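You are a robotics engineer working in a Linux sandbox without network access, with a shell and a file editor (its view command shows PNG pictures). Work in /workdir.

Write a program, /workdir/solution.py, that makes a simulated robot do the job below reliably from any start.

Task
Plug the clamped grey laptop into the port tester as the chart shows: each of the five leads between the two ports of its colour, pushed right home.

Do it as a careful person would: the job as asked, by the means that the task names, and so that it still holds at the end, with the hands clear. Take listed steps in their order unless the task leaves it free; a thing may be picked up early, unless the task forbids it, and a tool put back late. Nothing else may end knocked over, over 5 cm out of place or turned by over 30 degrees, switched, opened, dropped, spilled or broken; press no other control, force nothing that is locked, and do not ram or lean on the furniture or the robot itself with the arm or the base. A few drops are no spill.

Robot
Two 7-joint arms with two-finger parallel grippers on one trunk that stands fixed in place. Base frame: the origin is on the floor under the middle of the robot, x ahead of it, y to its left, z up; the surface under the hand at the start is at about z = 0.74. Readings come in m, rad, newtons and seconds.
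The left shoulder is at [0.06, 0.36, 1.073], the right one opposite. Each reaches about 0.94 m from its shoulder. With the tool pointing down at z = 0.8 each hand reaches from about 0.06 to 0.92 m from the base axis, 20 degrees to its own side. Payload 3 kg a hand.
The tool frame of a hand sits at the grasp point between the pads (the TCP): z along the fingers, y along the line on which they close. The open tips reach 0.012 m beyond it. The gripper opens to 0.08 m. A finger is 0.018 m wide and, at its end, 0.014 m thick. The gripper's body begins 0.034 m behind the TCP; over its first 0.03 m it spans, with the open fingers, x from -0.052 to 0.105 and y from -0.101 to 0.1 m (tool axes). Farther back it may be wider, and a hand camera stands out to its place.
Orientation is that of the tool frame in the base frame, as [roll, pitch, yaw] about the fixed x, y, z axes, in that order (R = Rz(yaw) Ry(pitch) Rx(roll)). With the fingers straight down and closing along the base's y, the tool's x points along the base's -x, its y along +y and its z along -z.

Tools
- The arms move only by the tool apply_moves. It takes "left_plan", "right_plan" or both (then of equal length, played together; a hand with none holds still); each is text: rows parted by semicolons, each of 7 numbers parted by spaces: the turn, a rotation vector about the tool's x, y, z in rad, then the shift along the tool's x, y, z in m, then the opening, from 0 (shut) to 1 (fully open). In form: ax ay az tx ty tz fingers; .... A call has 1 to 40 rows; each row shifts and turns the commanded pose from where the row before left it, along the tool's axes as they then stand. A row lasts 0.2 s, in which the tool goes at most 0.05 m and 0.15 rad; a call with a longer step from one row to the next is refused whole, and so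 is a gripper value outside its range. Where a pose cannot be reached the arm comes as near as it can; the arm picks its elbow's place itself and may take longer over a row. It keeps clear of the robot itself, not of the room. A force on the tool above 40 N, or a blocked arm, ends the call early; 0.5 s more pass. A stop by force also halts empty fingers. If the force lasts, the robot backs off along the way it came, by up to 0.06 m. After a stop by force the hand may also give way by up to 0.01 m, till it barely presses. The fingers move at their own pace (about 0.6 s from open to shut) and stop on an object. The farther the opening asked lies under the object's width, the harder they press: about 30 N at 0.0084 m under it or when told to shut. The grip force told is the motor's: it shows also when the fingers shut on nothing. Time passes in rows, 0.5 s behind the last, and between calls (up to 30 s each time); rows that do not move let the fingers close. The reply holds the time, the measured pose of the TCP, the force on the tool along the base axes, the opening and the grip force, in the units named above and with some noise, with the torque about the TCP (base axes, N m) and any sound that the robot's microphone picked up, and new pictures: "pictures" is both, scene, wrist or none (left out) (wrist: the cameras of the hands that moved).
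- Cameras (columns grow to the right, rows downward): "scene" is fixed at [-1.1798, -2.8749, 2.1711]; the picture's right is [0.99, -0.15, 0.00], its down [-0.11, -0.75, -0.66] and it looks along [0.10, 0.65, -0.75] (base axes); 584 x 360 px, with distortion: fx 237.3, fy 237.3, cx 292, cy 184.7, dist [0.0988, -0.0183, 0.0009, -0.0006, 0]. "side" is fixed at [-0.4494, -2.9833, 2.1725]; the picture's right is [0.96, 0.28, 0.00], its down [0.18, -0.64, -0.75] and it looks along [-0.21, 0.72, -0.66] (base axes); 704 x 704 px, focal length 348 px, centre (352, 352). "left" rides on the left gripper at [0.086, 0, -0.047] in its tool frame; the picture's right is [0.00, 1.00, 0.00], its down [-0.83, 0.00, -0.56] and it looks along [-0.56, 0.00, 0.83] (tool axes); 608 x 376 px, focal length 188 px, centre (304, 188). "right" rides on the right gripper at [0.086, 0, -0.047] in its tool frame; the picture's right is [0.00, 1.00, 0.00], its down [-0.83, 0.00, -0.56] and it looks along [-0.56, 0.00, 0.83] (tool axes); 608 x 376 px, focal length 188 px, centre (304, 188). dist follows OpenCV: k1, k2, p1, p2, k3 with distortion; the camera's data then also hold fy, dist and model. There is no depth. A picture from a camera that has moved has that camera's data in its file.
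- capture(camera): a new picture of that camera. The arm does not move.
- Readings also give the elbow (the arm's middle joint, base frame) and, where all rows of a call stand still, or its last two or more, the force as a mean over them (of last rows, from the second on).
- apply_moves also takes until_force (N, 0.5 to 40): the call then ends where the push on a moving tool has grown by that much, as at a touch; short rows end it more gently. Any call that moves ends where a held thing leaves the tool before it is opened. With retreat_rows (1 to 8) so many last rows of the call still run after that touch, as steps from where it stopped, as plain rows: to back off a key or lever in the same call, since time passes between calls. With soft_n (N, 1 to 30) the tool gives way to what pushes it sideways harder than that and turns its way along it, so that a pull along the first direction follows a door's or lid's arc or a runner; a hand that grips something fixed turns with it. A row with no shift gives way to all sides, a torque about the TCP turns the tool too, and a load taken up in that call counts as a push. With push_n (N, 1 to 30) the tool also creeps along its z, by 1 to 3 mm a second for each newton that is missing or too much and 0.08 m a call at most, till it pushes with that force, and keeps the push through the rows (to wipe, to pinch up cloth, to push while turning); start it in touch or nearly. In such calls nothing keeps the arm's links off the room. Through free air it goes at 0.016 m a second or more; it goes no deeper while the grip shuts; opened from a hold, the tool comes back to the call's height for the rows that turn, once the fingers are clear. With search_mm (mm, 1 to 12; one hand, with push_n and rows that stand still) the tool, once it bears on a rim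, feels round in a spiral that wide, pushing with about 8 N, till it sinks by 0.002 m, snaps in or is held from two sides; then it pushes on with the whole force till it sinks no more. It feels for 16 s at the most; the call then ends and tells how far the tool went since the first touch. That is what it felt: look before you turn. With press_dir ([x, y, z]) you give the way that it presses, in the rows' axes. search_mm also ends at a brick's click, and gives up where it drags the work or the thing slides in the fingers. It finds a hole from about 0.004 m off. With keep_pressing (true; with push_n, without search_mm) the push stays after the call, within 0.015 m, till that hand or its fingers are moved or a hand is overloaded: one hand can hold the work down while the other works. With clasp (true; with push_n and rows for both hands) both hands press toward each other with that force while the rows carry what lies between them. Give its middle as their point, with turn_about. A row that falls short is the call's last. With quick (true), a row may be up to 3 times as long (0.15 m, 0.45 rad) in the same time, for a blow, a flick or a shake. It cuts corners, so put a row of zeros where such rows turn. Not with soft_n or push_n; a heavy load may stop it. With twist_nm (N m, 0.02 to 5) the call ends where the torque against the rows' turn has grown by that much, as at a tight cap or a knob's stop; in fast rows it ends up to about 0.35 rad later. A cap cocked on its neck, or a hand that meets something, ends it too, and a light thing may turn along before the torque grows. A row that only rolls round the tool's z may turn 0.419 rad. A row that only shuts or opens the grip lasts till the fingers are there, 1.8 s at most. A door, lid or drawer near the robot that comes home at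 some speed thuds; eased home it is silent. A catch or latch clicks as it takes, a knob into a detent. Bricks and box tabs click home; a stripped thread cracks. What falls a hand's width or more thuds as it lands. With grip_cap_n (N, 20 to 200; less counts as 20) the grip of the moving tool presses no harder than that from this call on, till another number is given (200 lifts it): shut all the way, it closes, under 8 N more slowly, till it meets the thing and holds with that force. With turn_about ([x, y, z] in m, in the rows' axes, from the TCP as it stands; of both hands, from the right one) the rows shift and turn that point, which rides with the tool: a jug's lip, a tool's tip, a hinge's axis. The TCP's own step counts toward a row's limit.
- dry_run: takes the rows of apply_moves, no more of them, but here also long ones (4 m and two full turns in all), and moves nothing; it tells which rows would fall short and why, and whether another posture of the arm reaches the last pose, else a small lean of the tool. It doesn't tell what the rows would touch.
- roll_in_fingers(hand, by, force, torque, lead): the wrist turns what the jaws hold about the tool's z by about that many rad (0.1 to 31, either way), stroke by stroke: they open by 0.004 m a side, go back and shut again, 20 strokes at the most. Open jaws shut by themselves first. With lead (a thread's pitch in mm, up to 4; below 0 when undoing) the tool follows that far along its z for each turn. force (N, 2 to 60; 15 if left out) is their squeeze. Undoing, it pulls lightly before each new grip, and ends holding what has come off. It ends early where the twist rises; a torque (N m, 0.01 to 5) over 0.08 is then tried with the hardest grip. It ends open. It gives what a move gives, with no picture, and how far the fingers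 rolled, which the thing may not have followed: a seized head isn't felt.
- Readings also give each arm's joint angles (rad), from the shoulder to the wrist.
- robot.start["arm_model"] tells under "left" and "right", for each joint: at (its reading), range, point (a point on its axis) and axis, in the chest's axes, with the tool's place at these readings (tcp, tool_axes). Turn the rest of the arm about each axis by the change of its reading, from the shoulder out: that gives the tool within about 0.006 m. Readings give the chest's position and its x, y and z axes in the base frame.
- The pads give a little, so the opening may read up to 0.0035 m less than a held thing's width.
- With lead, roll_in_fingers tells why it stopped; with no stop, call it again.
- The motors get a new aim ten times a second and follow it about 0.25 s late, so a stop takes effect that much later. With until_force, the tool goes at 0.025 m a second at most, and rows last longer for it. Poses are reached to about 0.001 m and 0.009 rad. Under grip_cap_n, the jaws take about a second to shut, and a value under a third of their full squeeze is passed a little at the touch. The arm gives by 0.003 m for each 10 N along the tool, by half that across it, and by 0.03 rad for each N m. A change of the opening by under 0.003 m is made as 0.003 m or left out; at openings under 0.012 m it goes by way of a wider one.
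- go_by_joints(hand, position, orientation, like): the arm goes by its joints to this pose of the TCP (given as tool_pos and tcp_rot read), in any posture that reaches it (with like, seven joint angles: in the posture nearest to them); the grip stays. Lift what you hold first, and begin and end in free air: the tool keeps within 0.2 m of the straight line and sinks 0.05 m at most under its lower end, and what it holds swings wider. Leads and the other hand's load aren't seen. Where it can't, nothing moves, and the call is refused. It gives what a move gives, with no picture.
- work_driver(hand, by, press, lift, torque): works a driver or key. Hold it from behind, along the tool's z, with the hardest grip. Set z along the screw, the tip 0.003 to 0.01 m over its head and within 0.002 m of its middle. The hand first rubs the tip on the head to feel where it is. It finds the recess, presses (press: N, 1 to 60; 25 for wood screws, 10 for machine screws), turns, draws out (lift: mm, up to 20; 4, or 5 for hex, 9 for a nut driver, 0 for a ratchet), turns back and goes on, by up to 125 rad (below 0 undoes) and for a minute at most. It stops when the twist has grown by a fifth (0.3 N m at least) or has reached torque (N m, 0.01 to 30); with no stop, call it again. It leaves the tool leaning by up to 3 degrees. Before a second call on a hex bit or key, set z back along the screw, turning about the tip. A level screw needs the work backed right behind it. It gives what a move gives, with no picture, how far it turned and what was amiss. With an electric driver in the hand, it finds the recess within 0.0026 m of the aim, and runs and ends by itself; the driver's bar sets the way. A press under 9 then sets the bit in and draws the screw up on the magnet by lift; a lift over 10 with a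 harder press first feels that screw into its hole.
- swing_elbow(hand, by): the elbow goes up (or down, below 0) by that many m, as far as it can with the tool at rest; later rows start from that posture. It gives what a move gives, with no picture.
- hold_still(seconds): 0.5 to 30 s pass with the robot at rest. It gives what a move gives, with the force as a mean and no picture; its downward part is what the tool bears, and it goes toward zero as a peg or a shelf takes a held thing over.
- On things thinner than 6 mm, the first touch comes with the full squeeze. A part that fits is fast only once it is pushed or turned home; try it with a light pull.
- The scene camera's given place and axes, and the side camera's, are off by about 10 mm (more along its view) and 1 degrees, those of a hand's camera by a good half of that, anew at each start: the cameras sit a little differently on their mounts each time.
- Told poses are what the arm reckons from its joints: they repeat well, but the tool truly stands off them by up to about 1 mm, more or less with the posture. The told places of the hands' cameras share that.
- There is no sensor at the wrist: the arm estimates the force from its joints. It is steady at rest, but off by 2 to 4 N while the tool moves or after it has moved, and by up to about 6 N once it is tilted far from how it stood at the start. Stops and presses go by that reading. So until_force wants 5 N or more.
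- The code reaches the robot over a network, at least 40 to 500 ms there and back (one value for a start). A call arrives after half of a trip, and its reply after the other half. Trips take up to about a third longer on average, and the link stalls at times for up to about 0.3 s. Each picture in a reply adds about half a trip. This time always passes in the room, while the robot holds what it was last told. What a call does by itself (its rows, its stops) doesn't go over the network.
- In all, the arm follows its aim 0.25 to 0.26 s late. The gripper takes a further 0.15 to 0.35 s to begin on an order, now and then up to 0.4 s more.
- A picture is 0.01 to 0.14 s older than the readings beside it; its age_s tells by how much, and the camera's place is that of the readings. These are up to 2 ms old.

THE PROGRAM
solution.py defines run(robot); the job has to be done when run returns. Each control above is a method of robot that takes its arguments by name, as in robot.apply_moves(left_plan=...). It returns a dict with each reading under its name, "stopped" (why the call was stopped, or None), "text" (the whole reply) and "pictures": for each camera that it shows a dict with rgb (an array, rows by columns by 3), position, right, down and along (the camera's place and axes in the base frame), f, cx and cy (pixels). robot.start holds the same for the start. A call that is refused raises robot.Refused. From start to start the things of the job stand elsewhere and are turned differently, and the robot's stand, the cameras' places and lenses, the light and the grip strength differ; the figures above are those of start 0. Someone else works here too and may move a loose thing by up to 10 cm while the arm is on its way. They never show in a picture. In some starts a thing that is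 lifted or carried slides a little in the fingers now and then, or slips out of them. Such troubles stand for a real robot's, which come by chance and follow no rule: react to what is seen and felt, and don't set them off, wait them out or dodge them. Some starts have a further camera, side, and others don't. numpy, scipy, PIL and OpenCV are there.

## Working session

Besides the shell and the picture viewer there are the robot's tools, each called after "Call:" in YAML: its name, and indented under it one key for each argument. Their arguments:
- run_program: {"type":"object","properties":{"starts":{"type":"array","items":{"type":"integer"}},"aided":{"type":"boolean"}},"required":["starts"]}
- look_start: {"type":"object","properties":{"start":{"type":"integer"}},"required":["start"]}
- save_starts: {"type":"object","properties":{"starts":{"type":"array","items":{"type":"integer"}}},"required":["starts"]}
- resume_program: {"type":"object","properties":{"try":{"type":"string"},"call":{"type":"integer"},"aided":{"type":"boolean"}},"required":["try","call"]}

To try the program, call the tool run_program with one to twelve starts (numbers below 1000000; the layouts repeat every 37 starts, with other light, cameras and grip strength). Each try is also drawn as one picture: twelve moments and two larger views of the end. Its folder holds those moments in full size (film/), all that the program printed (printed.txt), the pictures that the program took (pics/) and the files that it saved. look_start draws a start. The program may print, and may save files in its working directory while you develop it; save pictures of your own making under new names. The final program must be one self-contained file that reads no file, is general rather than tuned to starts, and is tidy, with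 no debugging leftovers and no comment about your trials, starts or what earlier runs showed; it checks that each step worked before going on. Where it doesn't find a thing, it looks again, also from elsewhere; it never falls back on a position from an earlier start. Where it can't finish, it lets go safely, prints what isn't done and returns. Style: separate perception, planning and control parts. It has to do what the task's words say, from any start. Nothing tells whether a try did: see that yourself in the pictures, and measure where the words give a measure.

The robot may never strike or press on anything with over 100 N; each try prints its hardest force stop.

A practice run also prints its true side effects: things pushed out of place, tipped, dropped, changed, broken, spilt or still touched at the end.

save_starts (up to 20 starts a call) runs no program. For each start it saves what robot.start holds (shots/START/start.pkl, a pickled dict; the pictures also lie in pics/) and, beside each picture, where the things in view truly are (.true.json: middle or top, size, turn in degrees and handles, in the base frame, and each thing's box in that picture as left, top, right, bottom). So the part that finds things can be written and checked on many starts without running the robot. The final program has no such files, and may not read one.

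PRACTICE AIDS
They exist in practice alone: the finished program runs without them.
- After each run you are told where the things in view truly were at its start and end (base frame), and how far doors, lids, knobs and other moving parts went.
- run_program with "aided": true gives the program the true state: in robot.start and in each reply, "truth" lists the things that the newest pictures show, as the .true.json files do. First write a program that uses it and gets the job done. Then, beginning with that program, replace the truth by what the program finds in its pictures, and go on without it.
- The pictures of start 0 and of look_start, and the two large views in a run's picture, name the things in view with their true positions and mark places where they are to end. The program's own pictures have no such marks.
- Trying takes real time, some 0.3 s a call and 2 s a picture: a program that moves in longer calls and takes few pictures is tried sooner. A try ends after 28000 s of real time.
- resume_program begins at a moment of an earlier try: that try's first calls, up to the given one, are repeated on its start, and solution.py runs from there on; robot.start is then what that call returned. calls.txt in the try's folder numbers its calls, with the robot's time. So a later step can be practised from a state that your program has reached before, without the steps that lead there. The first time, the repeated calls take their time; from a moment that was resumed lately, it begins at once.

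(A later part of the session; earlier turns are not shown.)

```bash
cd /workdir; for d in runs/016_start6 runs/016_start0; do echo == $d; grep -vE "calibrated|opening|down|close up|STEP|done|loose|near" $d/log.txt | sed -E 's/ +/ /g; s/\. / /g; s/\.\]/]/g' | cut -c1-170 | head -48; done
```

```text
== runs/016_start6
 park blue L left at [-0.084 -0.172] head 102 yaw -33 tilt 0.3 open 0.05 cost 1.41 1.93
 30.4 grip 0.0139 [-0 -0 5.7]
 insert blue L left at [-0.125 -0.111] head 48 yaw 48 tilt 0 open 0.026 cost 0.02 0.02
 55.3 grip 0.0143 [0.3 -0.1 0.7]
blue pic 18 off [-4.7 -0.5 6.4] yaw -42 tilt 90
 61 present [-0.2 0.5 0.2] F [-4 -0 -4] [-0 1 1] w 0.0143 0.0296 elb 0.56 -0.33 j7 -1.0 -0.0 
 68 take [-1.2 0.8 0.2] F [-2 1 -4] [ 1 -2 0] w 0.0143 0.0296 elb 0.56 -0.26 j7 -1.0 -2.1 
 70 shut [-0.7 0.7 -0.3] F [-5 1 -4] [ 3 -1 -1] w 0.0143 0.0109 elb 0.56 -0.26 j7 -1.0 -2.1 
 73 spun [-1.4 1.1 -0.6] F [-3 1 -4] [ 1 -0 -2] w 0.0321 0.0109 elb 0.56 -0.28 j7 -1.0 -3.6 
 74 regrip [ 0.1 0.2 -0.6] F [-3 1 -4] [ 2 0 -1] w 0.0134 0.0109 elb 0.56 -0.28 j7 -1.0 -3.6 
 pic 20 off [-4.7 -0.2 4.7] yaw -90 tilt 130
 81 take [ 1 -0.6 -0.2] F [-3 1 -4] [-0 -3 0] w 0.0134 0.0299 elb 0.56 -0.26 j7 -1.0 -2.0 
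 82 shut [-0.1 -0.4 -0.3] F [-1 1 -4] [-1 -3 -0] w 0.0134 0.0071 elb 0.56 -0.26 j7 -1.0 -2.0 
 86 spun [ 0.3 -1.2 -0 ] F [-3 1 -4] [ 0 1 -2] w 0.0325 0.0071 elb 0.56 -0.29 j7 -1.0 -3.5 
 87 regrip [-0.2 0 -0.4] F [-4 1 -4] [ 1 0 -1] w 0.0143 0.0071 elb 0.56 -0.29 j7 -1.0 -3.5 
 pic 21 off [-5.3 -0 5.3] yaw -1 tilt 130
 100.1 carried 0.0143 None
 105.3 push 0 1.2 [-0.9 0.8 -0] snap 0.0143 stop 13 
 insert white T right at [-0.205 -0.154] head 96 yaw 96 tilt 0.3 open 0.023 cost 0.55 0.55
 121.4 grip 0.016 [0.2 -0.1 1.3]
white pic 27 off [-0.7 0.2 11.8] yaw 5 tilt 90
 124 present [-0.2 0.5 0.9] F [-1 1 -1] [ 1 -2 -3] w 0.0303 0.016 elb 0.27 -0.40 j7 -0.1 -1.2 
 130 take [-0.2 0.6 -0.8] F [-3 2 -4] [ 0 -1 -1] w 0.0303 0.016 elb 0.38 -0.40 j7 -2.3 -1.2 
 132 shut [-0.3 0.6 -0.8] F [-3 2 -3] [ 1 -1 -1] w 0.0109 0.016 elb 0.38 -0.40 j7 -2.3 -1.2 
 135 spun [-0.3 0.2 -0.3] F [-3 2 -3] [ 1 -1 -2] w 0.0109 0.032 elb 0.46 -0.40 j7 -3.6 -1.2 
 136 regrip [-1.1 0.1 0.7] F [-3 3 -3] [ 1 -2 -2] w 0.0109 0.0092 elb 0.46 -0.40 j7 -3.6 -1.2 
 pic 29 off [-0.3 -0.2 12.3] yaw -89 tilt 130
 143 take [ 0.9 0.2 -0 ] F [-3 2 -4] [ 0 -2 -2] w 0.0299 0.0092 elb 0.43 -0.40 j7 -2.2 -1.2 
 144 shut [ 0 -0.2 -0.4] F [-5 2 -3] [ 2 -1 -2] w 0.0034 0.0092 elb 0.43 -0.40 j7 -2.2 -1.2 
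 148 spun [ 0.2 -0 -0.2] F [-3 1 -5] [ 0 -1 -0] w 0.0034 0.0321 elb 0.51 -0.40 j7 -3.4 -1.2 
 149 regrip [0.1 0.3 0.2] F [-6 1 -5] [ 2 -1 -1] w 0.0034 0.0162 elb 0.51 -0.40 j7 -3.4 -1.2 
 pic 30 off [-0.7 -0 10.5] yaw 179 tilt 130
 161.7 carried 0.0162 None
 166.7 push 0 1.2 [2.1 0.3 -1.8] snap 0.0162 stop 12 
== runs/016_start0
 park blue L right at [-0.094 -0.094] head 96 yaw 96 tilt 0 open 0.069 cost 0.75 1.47
 39.2 grip 0.0142 [-0.2 -0.3 1.2]
 insert blue L left at [-0.107 -0.073] head 33 yaw 33 tilt 0 open 0.026 cost 0.39 0.39
 67.0 grip 0.0142 [-0.2 1.1 1.3]
blue pic 18 off [-2 0.8 6.2] yaw -57 tilt 90
 74 present [-0.4 -3.1 2.2] F [-3 3 -2] [-0 0 -1] w 0.0142 0.0298 elb 0.45 -0.30 j7 -0.7 -0.1 stopped in row 22 (left hand): the arm was blocked; the commanded pose is no
 82 take [ 0.3 0.3 -0.6] F [-5 1 -0] [ 1 -1 0] w 0.0142 0.0298 elb 0.45 -0.31 j7 -0.7 -2.4 
 84 shut [ 0.2 0.1 -0.6] F [-3 2 0] [ 0 -1 -0] w 0.0142 0.0109 elb 0.45 -0.31 j7 -0.7 -2.4 
 90 spun [ 0.1 2 -1.3] F [-4 2 -1] [-1 0 0] w 0.0322 0.0109 elb 0.45 -0.43 j7 -0.7 -3.6 
 92 regrip [-0.6 -3 2.1] F [-6 3 -2] [ 2 -0 1] w 0.0133 0.0109 elb 0.45 -0.43 j7 -0.7 -3.6 
 pic 20 off [-0.4 0.1 6.7] yaw -91 tilt 132
 101 take [ 0.1 0.1 -0.3] F [-5 2 -1] [1 0 1] w 0.0131 0.0299 elb 0.45 -0.40 j7 -0.7 -2.2 
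 103 shut [ 0 0.1 -0.2] F [-6 2 -1] [1 1 1] w 0.0131 0.0069 elb 0.45 -0.40 j7 -0.7 -2.2 
 107 spun [-0.9 0.8 0.1] F [-4 1 -2] [-0 0 -1] w 0.0322 0.0069 elb 0.45 -0.47 j7 -0.7 -3.4 
 109 regrip [-0.9 -3 2 ] F [-6 2 -1] [ 2 -0 -1] w 0.0142 0.0069 elb 0.45 -0.47 j7 -0.7 -3.4 
 pic 21 off [1 0.2 6.8] yaw 1 tilt 132
 124.6 carried 0.0142 None
 132.2 push 0 1.2 [4.1 0.2 -0.4] snap 0.0142 stop 15 
 insert red L left at [-0.199 -0.053] head -90 yaw -45 tilt 0 open 0.059 cost 2.04 2.04
 150.8 grip 0.0285 [0.6 0.2 1.7]
 park red T left at [-0.234 -0.046] head -87 yaw -87 tilt 0 open 0.027 cost 1.17 1.65
 175.4 grip 0.0202 [-1.9 -0.4 1.2]
 insert red L left at [-0.196 -0.054] head -87 yaw -96 tilt 0 open 0.035 cost 0.11 0.11
 200.7 grip 0.0202 [0.5 1 1]
red pic 33 off [-5.5 0.1 6.9] yaw 175 tilt 90
 205 present [-1.2 -1.5 -0.3] F [-2 2 -2] [0 0 1] w 0.0202 0.0299 elb 0.42 -0.18 j7 -1.0 -0.4 
 213 take [ 0.1 -0 0 ] F [-4 1 1] [-1 -0 0] w 0.0202 0.0299 elb 0.43 -0.41 j7 -1.0 -2.2 
 215 shut [0.1 0.4 0.1] F [-4 2 1] [-1 -2 -0] w 0.0202 0.0198 elb 0.43 -0.41 j7 -1.0 -2.2 
 220 spun [ 0.5 1.8 -0.8] F [-6 1 3] [-1 -1 0] w 0.0322 0.0198 elb 0.43 -0.37 j7 -1.0 -0.7 
 223 regrip [-0.5 -1 -0.7] F [-6 2 2] [-1 -1 1] w 0.0104 0.0198 elb 0.43 -0.37 j7 -1.0 -0.7 
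 pic 35 off [-5.2 0.1 7 ] yaw 90 tilt 130
 231 take [ 0.1 -0.4 0.6] F [-3 0 1] [-1 1 0] w 0.0104 0.0299 elb 0.43 -0.40 j7 -1.0 -2.2 
 233 shut [-0.1 -0.2 0.8] F [-3 1 1] [-3 0 -0] w 0.0104 0.0037 elb 0.43 -0.40 j7 -1.0 -2.2 
 237 spun [ 0.3 -0 0.1] F [-4 3 -1] [-2 0 1] w 0.0323 0.0037 elb 0.43 -0.36 j7 -1.0 -0.7 
 240 regrip [-0.2 -0.6 -0.8] F [-1 2 0] [-4 0 1] w 0.0202 0.0037 elb 0.43 -0.36 j7 -1.0 -0.7 
 pic 36 off [-5.5 0.3 7 ] yaw -1 tilt 130
 255.2 carried 0.0202 None
 261.9 push 0 1.2 [-0.8 -0.2 -0.8] snap 0.0202 stop 12 
 insert white T right at [-0.232 -0.163] head 72 yaw 72 tilt 0 open 0.028 cost 0.58 0.58
 279.4 grip 0.0162 [0.6 0.2 1.6]
white pic 42 off [-2.7 -0.3 8.5] yaw -18 tilt 90
 283 present [-0.2 -0.2 -0 ] F [-2 1 2] [-0 0 -1] w 0.0291 0.0162 elb 0.37 -0.18 j7 0.2 -2.3 
 290 take [-0.2 -0.5 -0.1] F [-3 0 0] [-0 -1 0] w 0.0291 0.0162 elb 0.22 -0.18 j7 -2.4 -2.3 
 292 shut [ 0 -0.4 0 ] F [-2 0 -0] [-1 -1 -0] w 0.0109 0.0162 elb 0.22 -0.18 j7 -2.4 -2.3 
 296 spun [ 0.3 -0.3 0.1] F [-2 0 -1] [-2 -1 1] w 0.0109 0.0322 elb 0.22 -0.18 j7 -0.8 -2.3 
 299 regrip [ 0.3 0 -0.2] F [-4 1 -1] [-2 -1 1] w 0.0109 0.0091 elb 0.22 -0.18 j7 -0.8 -2.3 
 pic 44 off [-3 -0.5 8.3] yaw 90 tilt 130
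 307 take [ 0.1 0.5 -0.3] F [-3 4 -0] [-1 -1 1] w 0.0299 0.0091 elb 0.22 -0.18 j7 -2.3 -2.3 
```

```bash
cd /workdir/dev && cat src/10_head.py src/20_view.py
```

```text
"""Plug the laptop into the port tester: five leads, each between the two ports of its colour.

The two rows of ports are found with the hand cameras, which are calibrated on them. Then, plug by
plug, the table is surveyed, a grasp is planned, and the plug is picked up and pushed home until it
snaps. Plugs that can't be taken as they lie are first moved to a better place.
"""
import itertools
from collections import Counter
from dataclasses import dataclass, field, replace

import cv2
import numpy as np
from scipy.optimize import least_squares, linear_sum_assignment, minimize
from scipy.spatial.transform import Rotation

# ----------------------------------------------------------------------------------------------
# Dimensions of the things and of the hand (m)
# ----------------------------------------------------------------------------------------------


@dataclass(frozen=True)
class Kind:
    """One sort of plug. Lengths run along its axis from the middle of the whole plug."""
    width: float
    height: float
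    rear: float
    front: float
    tip: float
    hole: tuple
    round_nose: bool


KINDS = {
    'yellow': Kind(0.012, 0.011, -0.013, 0.014, 0.023, (0.0065, 0.0065), True),
    'blue': Kind(0.015, 0.014, -0.0135, 0.0115, 0.023, (0.0125, 0.009), False),
    'red': Kind(0.021, 0.011, -0.013, 0.014, 0.0225, (0.015, 0.0055), False),
    'white': Kind(0.017, 0.010, -0.0125, 0.0145, 0.0225, (0.013, 0.0055), False),
    'green': Kind(0.010, 0.010, -0.014, 0.010, 0.0235, (0.0045, 0.0045), True),
}
COLOURS = tuple(KINDS)
SLEEVE_LENGTH = 0.010
CORD_RADIUS = 0.0021
CORD_LENGTH = 0.47

NOMINAL_TABLE_Z = 0.74
PORT_HEIGHT = 0.051
PORT_PITCH = 0.042
PLATE_SIZE = (0.031, 0.020)
DEVICE_HALF_WIDTH = 0.108
DEVICE_DEPTH = 0.12
DEVICE_TOP = 0.028
TABLE_DEPTH = 0.32
TABLE_MARGIN = 0.30
CORD_STEP = 0.005
PLUG_QUALITY = 0.66

SIDES = ('left', 'right')
SHOULDERS = {'left': np.array([0.06, 0.36, 1.073]), 'right': np.array([0.06, -0.36, 1.073])}
FULL_OPENING = 0.08
FINGER_TIP = 0.012
FINGER_WIDTH = 0.018
FINGER_THICKNESS = 0.0145
UP = np.array([0.0, 0.0, 1.0])
FINGERS_DOWN = np.diag([-1.0, 1.0, -1.0])


def heading_vector(yaw):
    return np.array([np.cos(yaw), np.sin(yaw), 0.0])


def wrap(angle):
    return (angle + np.pi) % (2 * np.pi) - np.pi


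def frame(yaw, pitch=0.0, roll=0.0):
    """Axes of a thing that points along yaw, nose up by pitch."""
    return Rotation.from_euler('ZYX', [yaw, -pitch, roll]).as_matrix()


def box_corners(low, high):
    return np.array(list(itertools.product(*zip(low, high))))


@dataclass(frozen=True)
class Pose:
    """A hand with its fingers down and its camera looking along yaw.

    The tips are swung ahead by tilt, and then to the left by roll.
    """
    position: np.ndarray
    yaw: float = 0.0
    tilt: float = 0.0
    roll: float = 0.0

    @property
    def angles(self):
        return np.array([self.yaw, self.tilt, self.roll])

    @property
    def axes(self):
        return frame(self.yaw, 0.0, self.roll) @ frame(0.0, self.tilt) @ FINGERS_DOWN

    def shifted(self, offset):
        return replace(self, position=self.position + offset)

    def at_height(self, z):
        return self.shifted(UP * (z - self.position[2]))


# ----------------------------------------------------------------------------------------------
# Perception
# ----------------------------------------------------------------------------------------------

TABLE_TINT = np.float32([0.513, 0.427, 0.333])
CONTRAST = {'yellow': np.float32([1, 1, -1]), 'blue': np.float32([-1, 0, 2]), 'red': np.float32([2, -1, 0]),
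            'white': np.float32([1, 1, 1]), 'green': np.float32([-1, 2, 0])}


class Camera:
    """What is learnt about a hand camera: its offset on the mount, and how it renders the table."""

    def __init__(self):
        self.mount = np.zeros(6)
        self.table_rgb = np.array([100.0, 82.0, 60.0], np.float32)


class View:
    """One picture and the geometry that goes with it."""

    def __init__(self, picture, camera, fingers=()):
        self.rgb = np.asarray(picture['rgb'])
        self.camera = camera
        self.fingers = list(fingers)
        self.told_origin = np.asarray(picture['position'], float)
        self.told_axes = np.stack([picture[name] for name in ('right', 'down', 'along')], 1)
        self.focal = picture['f']
        self.centre = np.array([picture['cx'], picture['cy']]) - 0.5
        self.cover_maps = None

    def pose(self, mount=None):
        mount = self.camera.mount if mount is None else mount
        return (self.told_origin + self.told_axes @ mount[:3],
                self.told_axes @ Rotation.from_rotvec(mount[3:]).as_matrix())

    def project(self, points, mount=None):
        origin, axes = self.pose(mount)
        local = (points - origin) @ axes
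        return local[..., :2] / np.maximum(local[..., 2:], 1e-4) * self.focal + self.centre

    def shows(self, points, border=0):
        pixels = self.project(points)
        limit = np.array(self.rgb.shape[1::-1]) - 1 - border
        return np.all((pixels >= border) & (pixels <= limit), axis=-1)

    def sample(self, image, points):
        """Values of an image of this view at a two-dimensional array of points in space."""
        pixels = np.clip(self.project(points), -9, 9999).astype(np.float32)
        return cv2.remap(image, pixels[..., 0], pixels[..., 1], cv2.INTER_LINEAR)

    def pixel_size(self, points):
        """The length that one pixel spans at these points."""
        return np.linalg.norm(points - self.pose()[0], axis=-1) / self.focal

    def unobstructed(self, solids=()):
        """1 at the pixels that show neither the fingers nor one of the solids (sets of corners)."""
        mask = np.ones(self.rgb.shape[:2], np.float32)
        for corners in [*self.fingers, *solids]:
            outline = cv2.convexHull(np.clip(self.project(corners), -9999, 9999).astype(np.int32))
            cv2.fillConvexPoly(mask, outline, 0)
        return cv2.erode(mask, np.ones((3, 3)))

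    def balanced(self):
        """The picture scaled so that white plastic in full light reads 1 in each channel."""
        image = cv2.GaussianBlur(self.rgb.astype(np.float32), (0, 0), 0.6) / self.camera.table_rgb
        level = image.mean(-1)
        like_table = (np.ptp(image, axis=-1) < 0.1 * level) & (level > 0.5) & (level < 1.5)
        exposure = np.median(level[like_table]) if like_table.mean() > 0.03 else 1.0
        return image * TABLE_TINT / exposure

    def cover(self, colour):
        """For each pixel, how much of it is covered by that colour (0 to 1)."""
        if self.cover_maps is None:
            self.cover_maps = colour_cover(self.balanced())
        return self.cover_maps[colour]


def ramp(value, low, high):
    return np.clip((value - low) / (high - low), 0, 1).astype(np.float32)


def colour_cover(image):
    red, green, blue = np.moveaxis(image, -1, 0)

    def excess(more, less):
        return (more - less) / (more + less + 0.05)

    return {
        'yellow': ramp(excess(green, blue), 0.15, 0.5) * ramp(excess(red, green), -0.08, 0.0),
        'blue': ramp(excess(blue, red), -0.05, 0.38) * ramp(excess(blue, green), 0.0, 0.1)
        * ramp(blue - red, 0.02, 0.08),
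        'red': ramp(excess(red, green), 0.12, 0.42),
        'white': ramp(image.min(-1), 0.40, 0.78),
        'green': ramp(excess(green, red), -0.04, 0.28) * ramp(excess(green, blue), 0.10, 0.17),
    }


def level_grid(xs, ys, z):
    x, y = np.meshgrid(xs, ys, indexing='ij')
    return np.stack([x, y, np.full_like(x, z)], -1)


def measure_table_colour(view):
    """Median colour of the bare table ahead of the robot."""
    points = level_grid(np.arange(0.44, 0.56, 0.005), np.arange(-0.2, 0.3, 0.005), NOMINAL_TABLE_Z)
    return np.median(view.sample(view.rgb, points)[view.shows(points)], axis=0).astype(np.float32)


@dataclass
class Device:
    """A box with a row of five ports in its face. The colours run from right to left."""
    centre: np.ndarray
    yaw: float
    colours: tuple
    seated: set = field(default_factory=set)

    @property
    def axes(self):
        return frame(self.yaw)

    def offset(self, colour):
        return PORT_PITCH * (self.colours.index(colour) - 2)

    def port(self, colour):
        return self.centre + self.axes[:, 1] * self.offset(colour)

    def face_points(self, middle, half_width, half_height, step):
        across, up = np.meshgrid(np.arange(-half_width, half_width + step / 2, step),
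                                 np.arange(-half_height, half_height + step / 2, step))
        return middle + across[..., None] * self.axes[:, 1] + up[..., None] * UP

    def boxes(self):
        """The body and each seated plug as (low corner, high corner) in the device's own axes."""
        boxes = [((0, -DEVICE_HALF_WIDTH, -PORT_HEIGHT), (DEVICE_DEPTH, DEVICE_HALF_WIDTH, DEVICE_TOP))]
        for colour in self.seated:
            kind, middle = KINDS[colour], self.offset(colour)
            boxes.append(((kind.rear - kind.front - SLEEVE_LENGTH, middle - kind.width / 2, -kind.height / 2),
                          (0, middle + kind.width / 2, kind.height / 2)))
        return boxes

    def solids(self):
        return [self.centre + box_corners(*box) @ self.axes.T for box in self.boxes()]


def find_port_rows(view):
    """Rough places of the rows of five differently coloured plates in a distant view."""
    step = 0.003
    pitch, wing = round(PORT_PITCH / step), round(0.011 / step)
    points = level_grid(np.arange(0.48, 0.88, step), np.arange(-0.55, 0.6, step),
                        NOMINAL_TABLE_Z + PORT_HEIGHT)
    slots = []
    for colour in COLOURS:
        cover = view.sample(view.cover(colour), points)

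        def beside(cells):
            return np.roll(cover, cells, 1), np.roll(cover, -cells, 1)

        plate = np.minimum(*beside(wing - 1)) - np.maximum(*beside(pitch))
        slots.append([np.roll(plate, (2 - slot) * pitch, 1) for slot in range(5)])
    slots = np.array(slots)
    score = cv2.GaussianBlur((slots.max(0).mean(0) + slots.max(1).mean(0)) / 2, (0, 0), 1.0)
    rows = []
    for _ in range(2):
        i, j = np.unravel_index(score.argmax(), score.shape)
        if score[i, j] < 0.25:
            break
        order = linear_sum_assignment(-slots[:, :, i, j].T)[1]
        rows.append(Device(points[i, j].copy(), 0.0, tuple(COLOURS[k] for k in order)))
        score[:, max(0, j - 5 * pitch):j + 5 * pitch] = 0
    return sorted(rows, key=lambda row: -row.centre[1])


def plate_template(colour, half_width, half_height, step):
    across, up = np.meshgrid(np.arange(-half_width, half_width + step / 2, step),
                             np.arange(-half_height, half_height + step / 2, step))
    kind = KINDS[colour]
    radial = np.hypot if kind.round_nose else np.maximum
    hole = radial(abs(across) / kind.hole[0], abs(up) / kind.hole[1]) < 0.5
    plate = (abs(across) < PLATE_SIZE[0] / 2) & (abs(up) < PLATE_SIZE[1] / 2)
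    return cv2.GaussianBlur((plate & ~hole).astype(np.float32), (0, 0), 0.0007 / step)


def best_shift(view, device, colours, leeway, fine):
    """How far these ports together are seen off their places on the face, and how well they match."""
    step, half = (0.0002, (0.013, 0.008)) if fine else (0.0005, (0.020, 0.013))
    total = 0
    for colour in colours:
        image = view.rgb.astype(np.float32) @ CONTRAST[colour] if fine else view.cover(colour)
        points = device.face_points(device.port(colour), half[0] + leeway, half[1] + leeway, step)
        total = total + cv2.matchTemplate(view.sample(image, points), plate_template(colour, *half, step),
                                          cv2.TM_CCOEFF_NORMED)
    _, quality, _, (column, row) = cv2.minMaxLoc(total / len(colours))
    return (column * step - leeway) * device.axes[:, 1] + (row * step - leeway) * UP, quality


def sight_ports(view, device, leeway):
    """The pixels at which the middles of the ports are seen, as pairs (colour, pixel)."""
    colours = [colour for colour in device.colours if view.shows(device.port(colour), 12)]
    fine = leeway < 0.005
    groups = [[colour] for colour in colours] if fine else [colours] * (len(colours) > 2)
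    sightings = []
    for group in groups:
        shift, quality = best_shift(view, device, group, leeway, fine)
        if quality > (0.8 if fine else 0.4):
            sightings += [(colour, view.project(device.port(colour) + shift)) for colour in group]
    return sightings


def calibrate(camera, device, views, leeways):
    """Fit the camera's mount and the device's place to the ports in the views.

    Returns the number of sightings that agree with the result.
    """
    agreeing = 0
    for leeway in leeways:
        sightings = [(view, *sighting) for view in views for sighting in sight_ports(view, device, leeway)]
        if len(sightings) < 3:
            return 0

        def misfit(values):
            trial = Device(values[6:9], values[9], device.colours)
            errors = [view.project(trial.port(colour), values[:6]) - pixel
                      for view, colour, pixel in sightings]
            priors = [values[:3] / 0.006, values[3:6] / 0.012,
                      [(values[8] - NOMINAL_TABLE_Z - PORT_HEIGHT) / 0.002, values[9] / 0.1]]
            return np.concatenate(errors + [0.3 * np.concatenate(priors)])

        fit = least_squares(misfit, np.r_[camera.mount, device.centre, device.yaw],
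                            loss='soft_l1', f_scale=0.5, x_scale=0.01)
        camera.mount, device.centre, device.yaw = fit.x[:6], fit.x[6:9], fit.x[9]
        errors = np.linalg.norm(fit.fun[:2 * len(sightings)].reshape(-1, 2), axis=1)
        agreeing = int((errors < 0.8).sum())
    return agreeing
```

```bash
cd /workdir/dev && cat src/30_table.py src/40_plan.py
```

```text
@dataclass
class Plug:
    """A plug as it is seen, with the points of its cord from the sleeve on."""
    colour: str
    position: np.ndarray
    heading: float
    quality: float
    cord: np.ndarray = None


def plug_silhouette(colour, slant, along, across, blur):
    """How a plug covers the level plane through its axis, for rays that rise along slant."""
    kind = KINDS[colour]
    half, sleeve_end = kind.width / 2, kind.rear - SLEEVE_LENGTH
    nose = ([(kind.front, kind.hole[0] / 2), (kind.tip, kind.hole[0] / 2)], kind.hole[1] / 2,
            0.4 if colour == 'white' else 0.0)
    parts = [([(sleeve_end - 0.02, CORD_RADIUS), (sleeve_end, CORD_RADIUS)], 0.001, 1.0),
             ([(sleeve_end, 0.0025), (kind.rear, 0.0035)], 0.0015, 1.0),
             ([(kind.rear, 0.6 * half), (kind.rear + 0.005, half), (kind.front, half)], 0.42 * kind.height, 1.0)]
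    parts.insert(len(parts) if slant[0] > 0 else 0, nose)
    zoom = 3
    step = (along[1] - along[0]) / zoom
    canvas = np.zeros((len(along) * zoom, len(across) * zoom), np.float32)
    for outline, half_height, value in parts:
        corners = np.array([np.array([x, side * y]) + level * slant for x, y in outline
                            for side in (-1, 1) for level in (-half_height, half_height)])
        cells = (corners - (along[0], across[0])) / step + (zoom - 1) / 2
        cv2.fillConvexPoly(canvas, cv2.convexHull(np.int32(np.round(cells[:, ::-1]))), value)
    canvas = cv2.resize(canvas, (len(across), len(along)), interpolation=cv2.INTER_AREA)
    return cv2.GaussianBlur(canvas, (0, 0), blur / (step * zoom))


class Survey:
    """What a set of views shows of the leads."""

    STEP = 0.001

    def __init__(self, views, devices):
        self.views = views
        solids = [solid for device in devices for solid in device.solids()]
        self.clear = [view.unobstructed(solids) for view in views]
        self.evidence = {colour: [self.colour_evidence(view, clear, colour)
                                  for view, clear in zip(views, self.clear)] for colour in COLOURS}
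        self.face = np.mean([device.centre[0] for device in devices])
        self.level = np.mean([device.centre[2] for device in devices]) - PORT_HEIGHT
        sides = [device.centre[1] for device in devices]
        self.corner = np.array([self.face - TABLE_DEPTH, min(sides) - TABLE_MARGIN])
        self.grid = level_grid(np.arange(self.corner[0], self.face + 0.06, self.STEP),
                               np.arange(self.corner[1], max(sides) + TABLE_MARGIN, self.STEP),
                               self.level + 0.004)
        weights = [self.weight(index, self.grid) for index in range(len(views))]
        self.seen = sum(weights) > 0
        self.maps = {colour: sum(weight * view.sample(view.cover(colour), self.grid)
                                 for view, weight in zip(views, weights)) / (sum(weights) + 1e-9)
                     for colour in COLOURS}

    @staticmethod
    def colour_evidence(view, clear, colour):
        """The cover by a colour, with a middling value where something else may hide it."""
        others = np.max([view.cover(other) for other in COLOURS if other != colour], axis=0)
        return clear * np.maximum(view.cover(colour), 0.3 * others)

    def weight(self, index, points):
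        """How well one of the views shows each of a two-dimensional array of points."""
        view = self.views[index]
        return np.float32(view.sample(self.clear[index], points) * (0.001 / view.pixel_size(points)) ** 6)

    def cells(self, points):
        """Row and column of the maps under each point."""
        cells = np.round((points[..., :2] - self.corner) / self.STEP).astype(int)
        return tuple(np.moveaxis(np.clip(cells, 0, np.array(self.seen.shape) - 1), -1, 0))

    def match_plug(self, colour, position, headings, leeway):
        """The plug that fits the views best, with its middle within leeway of a position."""
        kind, step = KINDS[colour], self.STEP
        reach = round(leeway / step)
        along = np.arange(kind.rear - SLEEVE_LENGTH - 0.008, kind.tip + 0.008, step)
        half = round((kind.width / 2 + 0.009) / step)
        across = np.arange(-half, half + 1) * step
        patch = level_grid(along[0] + np.arange(-reach, len(along) + reach) * step,
                           np.arange(-half - reach, half + reach + 1) * step, 0.0)
        around = position + level_grid([-0.015, 0, 0.015], [-0.015, 0, 0.015], 0.0)
        weights = np.array([self.weight(index, around).min() for index in range(len(self.views))])
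        best = Plug(colour, position, 0.0, -np.inf)
        if not weights.any():
            return best
        weights = np.where(weights > 0.1 * weights.max(), weights, 0)
        for heading in headings:
            axes, misfit = frame(heading), 0
            for view, image, weight in zip(self.views, self.evidence[colour], weights / weights.sum()):
                if weight:
                    ray = (view.pose()[0] - position) @ axes
                    template = plug_silhouette(colour, ray[:2] / ray[2], along, across,
                                               0.8 * view.pixel_size(position))
                    errors = cv2.matchTemplate(view.sample(image, position + patch @ axes.T),
                                               template, cv2.TM_SQDIFF)
                    misfit = misfit + weight * errors / np.sum(template ** 2)
            row, column = np.unravel_index(misfit.argmin(), misfit.shape)
            if 1 - misfit[row, column] > best.quality:
                shift = axes @ (np.array([row - reach, column - reach, 0]) * step)
                best = Plug(colour, position + shift, wrap(heading), 1 - float(misfit[row, column]))
        return best

    def fit_plug(self, colour, position, headings, leeway):
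        rough = self.match_plug(colour, position, headings, leeway)
        return self.match_plug(colour, rough.position, rough.heading + np.radians(np.arange(-9, 10, 3)), 0.003)

    def find_plugs(self, colour, count):
        """Up to so many plugs of a colour that lie on the table, each with its cord."""
        thickness = cv2.GaussianBlur(self.maps[colour], (0, 0), 0.004 / self.STEP)
        candidates = []
        for _ in range(count + 6):
            _, peak, _, (column, row) = cv2.minMaxLoc(thickness)
            if peak < 0.3:
                break
            cv2.circle(thickness, (column, row), round(0.016 / self.STEP), 0, -1)
            position = np.r_[self.grid[row, column, :2], self.level + KINDS[colour].height / 2]
            candidates.append(self.fit_plug(colour, position, np.radians(np.arange(0, 360, 15)), 0.009))
        plugs = []
        for plug in sorted(candidates, key=lambda plug: -plug.quality):
            if plug.quality > PLUG_QUALITY and not any(overlap(plug, other) for other in plugs):
                plug.cord = self.trace_cord(plug)
                plugs.append(plug)
        return plugs[:count]

    def trace_cord(self, plug, length=0.26):
        """Follow the cord from a plug's sleeve for as long as it can be seen."""
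        ridge = cv2.GaussianBlur(self.maps[plug.colour], (0, 0), 1.5)
        direction = plug.heading + np.pi
        points = [plug.position + heading_vector(direction) * (SLEEVE_LENGTH - KINDS[plug.colour].rear)]
        turns = np.radians(np.arange(-40, 41, 4))
        ahead = np.arange(0.003, 0.015, 0.001)
        while len(points) * CORD_STEP < length:
            rays = np.array([heading_vector(direction + turn) for turn in turns])
            scores = ridge[self.cells(points[-1] + rays[:, None] * ahead[:, None])].mean(1) - 0.15 * turns ** 2
            if scores.max() < 0.2:
                break
            direction += turns[scores.argmax()]
            points.append(points[-1] + heading_vector(direction) * CORD_STEP)
        return np.array(points)

    def clutter(self, plug):
        """A map of all leads, without the given plug and the traced part of its cord."""
        kind = KINDS[plug.colour]
        maps = {colour: cover.copy() for colour, cover in self.maps.items()}
        rear, front, tip = plug.position + np.outer([kind.rear + 0.004, kind.front, kind.tip],
                                                    heading_vector(plug.heading))
        for colour, line, width in ((plug.colour, [rear, front], kind.width + 0.012),
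                                    (plug.colour, [rear, *plug.cord], 0.011),
                                    ('white', [front, tip], kind.hole[0] + 0.008)):
            cv2.polylines(maps[colour], [np.int32(np.c_[self.cells(np.array(line))[::-1]])], False, 0,
                          round(width / self.STEP))
        return np.max(list(maps.values()), axis=0)


def overlap(plug, other):
    """Whether two sightings are of the same plug."""
    along, across, _ = abs((plug.position - other.position) @ frame(other.heading))
    return along < 0.022 and across < 0.7 * KINDS[plug.colour].width


# ----------------------------------------------------------------------------------------------
# Planning
# ----------------------------------------------------------------------------------------------


def outline(xs, ys, z):
    """Points along the sides of a rectangle in the tool's axes."""
    along_x, along_y = (np.linspace(low, high, int((high - low) / 0.012) + 2) for low, high in (xs, ys))
    return np.array([(x, y, z) for x in along_x for y in ys] + [(x, y, z) for x in xs for y in along_y])


HAND_POINTS = np.concatenate([
    outline((-0.022, 0.022), (-0.103, 0.103), -0.034),
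    box_corners((-0.030, -0.103, -0.075), (0.030, 0.103, -0.075))[::2],
    box_corners((-0.052, -0.016, -0.085), (-0.030, 0.016, -0.040)),
    outline((0.060, 0.115), (-0.025, 0.025), -0.043)])


def finger_corners(opening):
    """The corners of the two fingers in the tool's axes."""
    corners = np.array([(side * FINGER_WIDTH / 2, opening / 2 + out, z) for side in (-1, 1) for out, z in
                        ((0, FINGER_TIP), (FINGER_THICKNESS, FINGER_TIP), (0, -0.034), (0.028, -0.034))])
    return corners, corners * (1, -1, 1)


def hand_points(openings):
    """Points on the outside of the hand, one set for each opening."""
    shut = np.concatenate([HAND_POINTS, *finger_corners(0.0)])
    spread = np.concatenate([HAND_POINTS, *finger_corners(1.0)]) - shut
    return shut + openings[:, None, None] * spread


def clearance(points, devices):
    """For sets of points of a hand that comes down from above, the least room to a fixed thing."""
    room = np.min([points[..., 1] - min(device.centre[1] for device in devices),
                   max(device.centre[1] for device in devices) - points[..., 1]], axis=0) + TABLE_MARGIN
    for device in devices:
        x, y, z = np.moveaxis((points - device.centre) @ device.axes, -1, 0)
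        room = np.minimum(room, DEVICE_DEPTH - 0.01 - x)
        for low, high in device.boxes():
            room = np.minimum(room, np.max([low[0] - x, low[1] - y, y - high[1], z - high[2]], axis=0))
    return room.min(-1)


def reach_cost(side, positions, yaw, tilt):
    """0 where an arm takes these poses with ease, rising to infinity at the end of its range."""
    wrist = positions - 0.21 * Pose(np.zeros(3), yaw, tilt).axes[:, 2] - SHOULDERS[side]
    distance = np.hypot(wrist[..., 0], wrist[..., 1])
    stretch = np.hypot(distance - 0.088, wrist[..., 2])
    twist = (yaw - np.arctan2(wrist[..., 1], wrist[..., 0])) * (1 if side == 'left' else -1)
    possible = ((stretch < 0.695) & (distance > 0.2) & (twist < np.radians(108))
                & (twist > np.radians(-195)) & (abs(yaw) < np.radians(172)))
    return np.where(possible, np.maximum(stretch - 0.65, 0) * 20, np.inf)


@dataclass
class Grasp:
    """Where a hand comes down on a plug or its cord, and how far it is open then."""
    side: str
    pose: Pose
    opening: float
    width: float
    to_plug: np.ndarray
    backwards: bool
    cost: float


def grasps_at(point, heading, width, slips, survey, clutter, devices):
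    """The best ways, for each hand, direction and tilt, to pinch a thing that lies along heading.

    The fingers may come down askew or off-centre: they turn and centre the thing as they shut.
    """
    on_cord = width <= 2 * CORD_RADIUS
    skews = np.radians(np.arange(-60, 61, 12) if on_cord else np.arange(-45, 46, 9))
    slip, aside, play = (values.ravel() for values in
                         np.meshgrid(slips, np.arange(-0.030, 0.031, 0.006), (0.003, 0.0055)))
    patch = level_grid(np.arange(-0.010, 0.0101, 0.002), np.arange(-0.058, 0.0581, 0.002), 0.0).reshape(-1, 3)
    best = {}
    for skew, backwards, tilt in itertools.product(skews, (False, True), (0.0, 0.15, 0.3)):
        yaw = wrap(heading + skew + np.pi * backwards)
        level_axes, axes = frame(yaw), Pose(point, yaw, tilt).axes
        opening = FINGER_WIDTH * np.tan(abs(skew)) + width / np.cos(skew) + 2 * (abs(aside) + play)
        rise = survey.level + FINGER_TIP * np.cos(tilt) + FINGER_WIDTH / 2 * np.sin(tilt) - point[2]
        middles = point + np.outer(slip, heading_vector(heading)) + np.outer(aside, level_axes[:, 1])
        positions = middles + level_axes @ (-rise * np.tan(tilt), 0, rise)
        room = clearance(positions[:, None] + hand_points(opening) @ axes.T, devices)
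        swept = abs(patch[:, 1]) < opening[:, None] / 2 + FINGER_THICKNESS + 0.002
        litter = (clutter[survey.cells(middles[:, None] + patch @ level_axes.T)] * swept).sum(1) / 8
        cost = (litter + (skew / 0.75) ** 2 + abs(aside) * 20 + tilt + abs(slip - slips[0]) * 80
                + np.maximum(0.012 - room, 0) * 70 + (play.max() - play) * 100)
        cost[(room < 0.003) | (opening > FULL_OPENING)] = np.inf
        for side in SIDES:
            total = cost + reach_cost(side, positions, yaw, tilt)
            i, key = total.argmin(), (side, backwards, tilt)
            if total[i] < (best[key].cost if key in best else np.inf):
                to_plug = np.array([rise * np.tan(tilt) + (slip[i] if backwards else -slip[i]), 0, -rise])
                best[key] = Grasp(side, Pose(positions[i], yaw, tilt), opening[i], width, to_plug,
                                  backwards, float(total[i]))
    return list(best.values())


def holding_pose(grasp, position, heading):
    """The hand's pose that brings what it holds to this place and heading."""
    yaw = heading
    if grasp.backwards:
        yaw += np.pi if grasp.side == 'right' else -np.pi
    return Pose(position - frame(yaw) @ grasp.to_plug, yaw, grasp.pose.tilt)


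def port_pose(grasp, device, colour, gap):
    """The hand's pose with the plug's nose this far before its port."""
    middle = device.port(colour) - device.axes[:, 0] * (gap + KINDS[colour].tip)
    return holding_pose(grasp, middle, device.yaw)


def serving_side(device, colour):
    """The arm that is nearer to a port."""
    return min(SIDES, key=lambda side: np.linalg.norm(device.port(colour) - SHOULDERS[side]))


@dataclass
class Step:
    """Take a plug and push it into the device, or, if there is a parking pose, lay it down there."""
    plug: Plug
    device: Device
    grasp: Grasp
    parking: Pose
    cost: float
    action: str


def destinations(plugs, devices):
    """Pair the loose plugs of one lead with the devices, so that the lead won't cross itself."""
    free = [device for device in devices if plugs[0].colour not in device.seated]
    if len(plugs) < len(free):
        return [(plugs[0], min(free, key=lambda device: abs(device.centre[1] - plugs[0].position[1])))]
    left = np.cross(UP, sum(heading_vector(plug.heading) for plug in plugs) + (0.3, 0, 0))
    return list(zip(sorted(plugs, key=lambda plug: -plug.position @ left), free))


def parking_pose(plug, device, grasp, lag, survey, clutter, devices):
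    """Where to lay a plug down, held lag behind its middle, so that it can be taken squarely."""
    taker = serving_side(device, plug.colour)
    anchors = [other.port(plug.colour) - other.axes[:, 0] * 0.05 for other in devices
               if plug.colour in other.seated]
    spots = level_grid(np.arange(survey.corner[0] + max(0.07, lag + 0.025), survey.face - 0.10, 0.01),
                       plug.position[1] + np.arange(-0.3, 0.3, 0.01), plug.position[2]).reshape(-1, 3)
    if not len(spots):
        return None, np.inf
    litter = cv2.GaussianBlur(cv2.blur(clutter + ~survey.seen, (60, 55)), (0, 0), 5)[survey.cells(spots)]
    base = litter * 25 + np.linalg.norm(spots - plug.position, axis=1) * 3 + abs(spots[:, 1] - device.centre[1])
    for anchor in anchors:
        base[np.linalg.norm(spots - (0.03 + lag, 0, 0) - anchor, axis=1) > CORD_LENGTH - 0.07 - lag] = np.inf
    best = None, np.inf
    for heading in np.radians((0, -15, 15, -30, 30)):
        held = spots - heading_vector(heading) * lag
        pose = holding_pose(grasp, np.zeros(3), heading)
        cost = (base + abs(heading) + reach_cost(grasp.side, held + pose.position, pose.yaw, pose.tilt)
                + 2 * reach_cost(taker, spots, heading, 0.0))
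        if cost.min() < best[1]:
            place = pose.shifted(held[cost.argmin()]).at_height(grasp.pose.position[2])
            if clearance(place.position + HAND_POINTS @ place.axes.T, devices) > 0.005:
                best = place, float(cost.min())
    return best


def steps_for(plug, device, survey, devices):
    """All the ways in which work on this plug can go on."""
    kind, clutter = KINDS[plug.colour], survey.clutter(plug)
    steps = []
    grasps = grasps_at(plug.position, plug.heading, kind.width, (-0.003, -0.006, 0.001), survey, clutter, devices)
    for grasp in grasps:
        if not grasp.backwards:
            pose = port_pose(grasp, device, plug.colour, -0.015)
            cost = grasp.cost + float(reach_cost(grasp.side, pose.position, pose.yaw, pose.tilt))
            steps.append(Step(plug, device, grasp, None, cost, 'insert'))
        parking, cost = parking_pose(plug, device, grasp, 0.0, survey, clutter, devices)
        steps.append(Step(plug, device, grasp, parking, 1.0 + 0.5 * grasp.cost + 0.3 * cost, 'park'))
    for index in range(3, len(plug.cord) - 3, 3):
        lag = SLEEVE_LENGTH - kind.rear + index * CORD_STEP
        if min([step.cost for step in steps], default=np.inf) < 1.0 + 8 * lag:
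            break
        run = plug.cord[index - 2] - plug.cord[index + 2]
        point = np.r_[plug.cord[index, :2], survey.level + CORD_RADIUS]
        for grasp in grasps_at(point, np.arctan2(run[1], run[0]), 2 * CORD_RADIUS, (0.0,), survey, clutter, devices):
            parking, cost = parking_pose(plug, device, grasp, lag, survey, clutter, devices)
            steps.append(Step(plug, device, grasp, parking, 2.0 + 8 * lag + 0.5 * grasp.cost + 0.3 * cost, 'drag'))
    return [step for step in steps if np.isfinite(step.cost)]


def choose_step(leads, survey, devices, setbacks):
    """The next thing to do. Begun leads come first, then those that seated plugs would cover."""
    def urgency(plugs):
        begun = any(plugs[0].colour in device.seated for device in devices)
        return -begun, -max(plug.position[0] for plug in plugs)

    def cost(step):
        return step.cost + setbacks[step.plug.colour, step.action]

    choices = []
    for plugs in sorted(leads, key=urgency):
        steps = [step for plug, device in destinations(plugs, devices)
                 for step in steps_for(plug, device, survey, devices)]
        if steps:
            choices.append(min(steps, key=cost))
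            if cost(choices[-1]) < 4.5:
                break
    return min(choices, key=cost, default=None)
```

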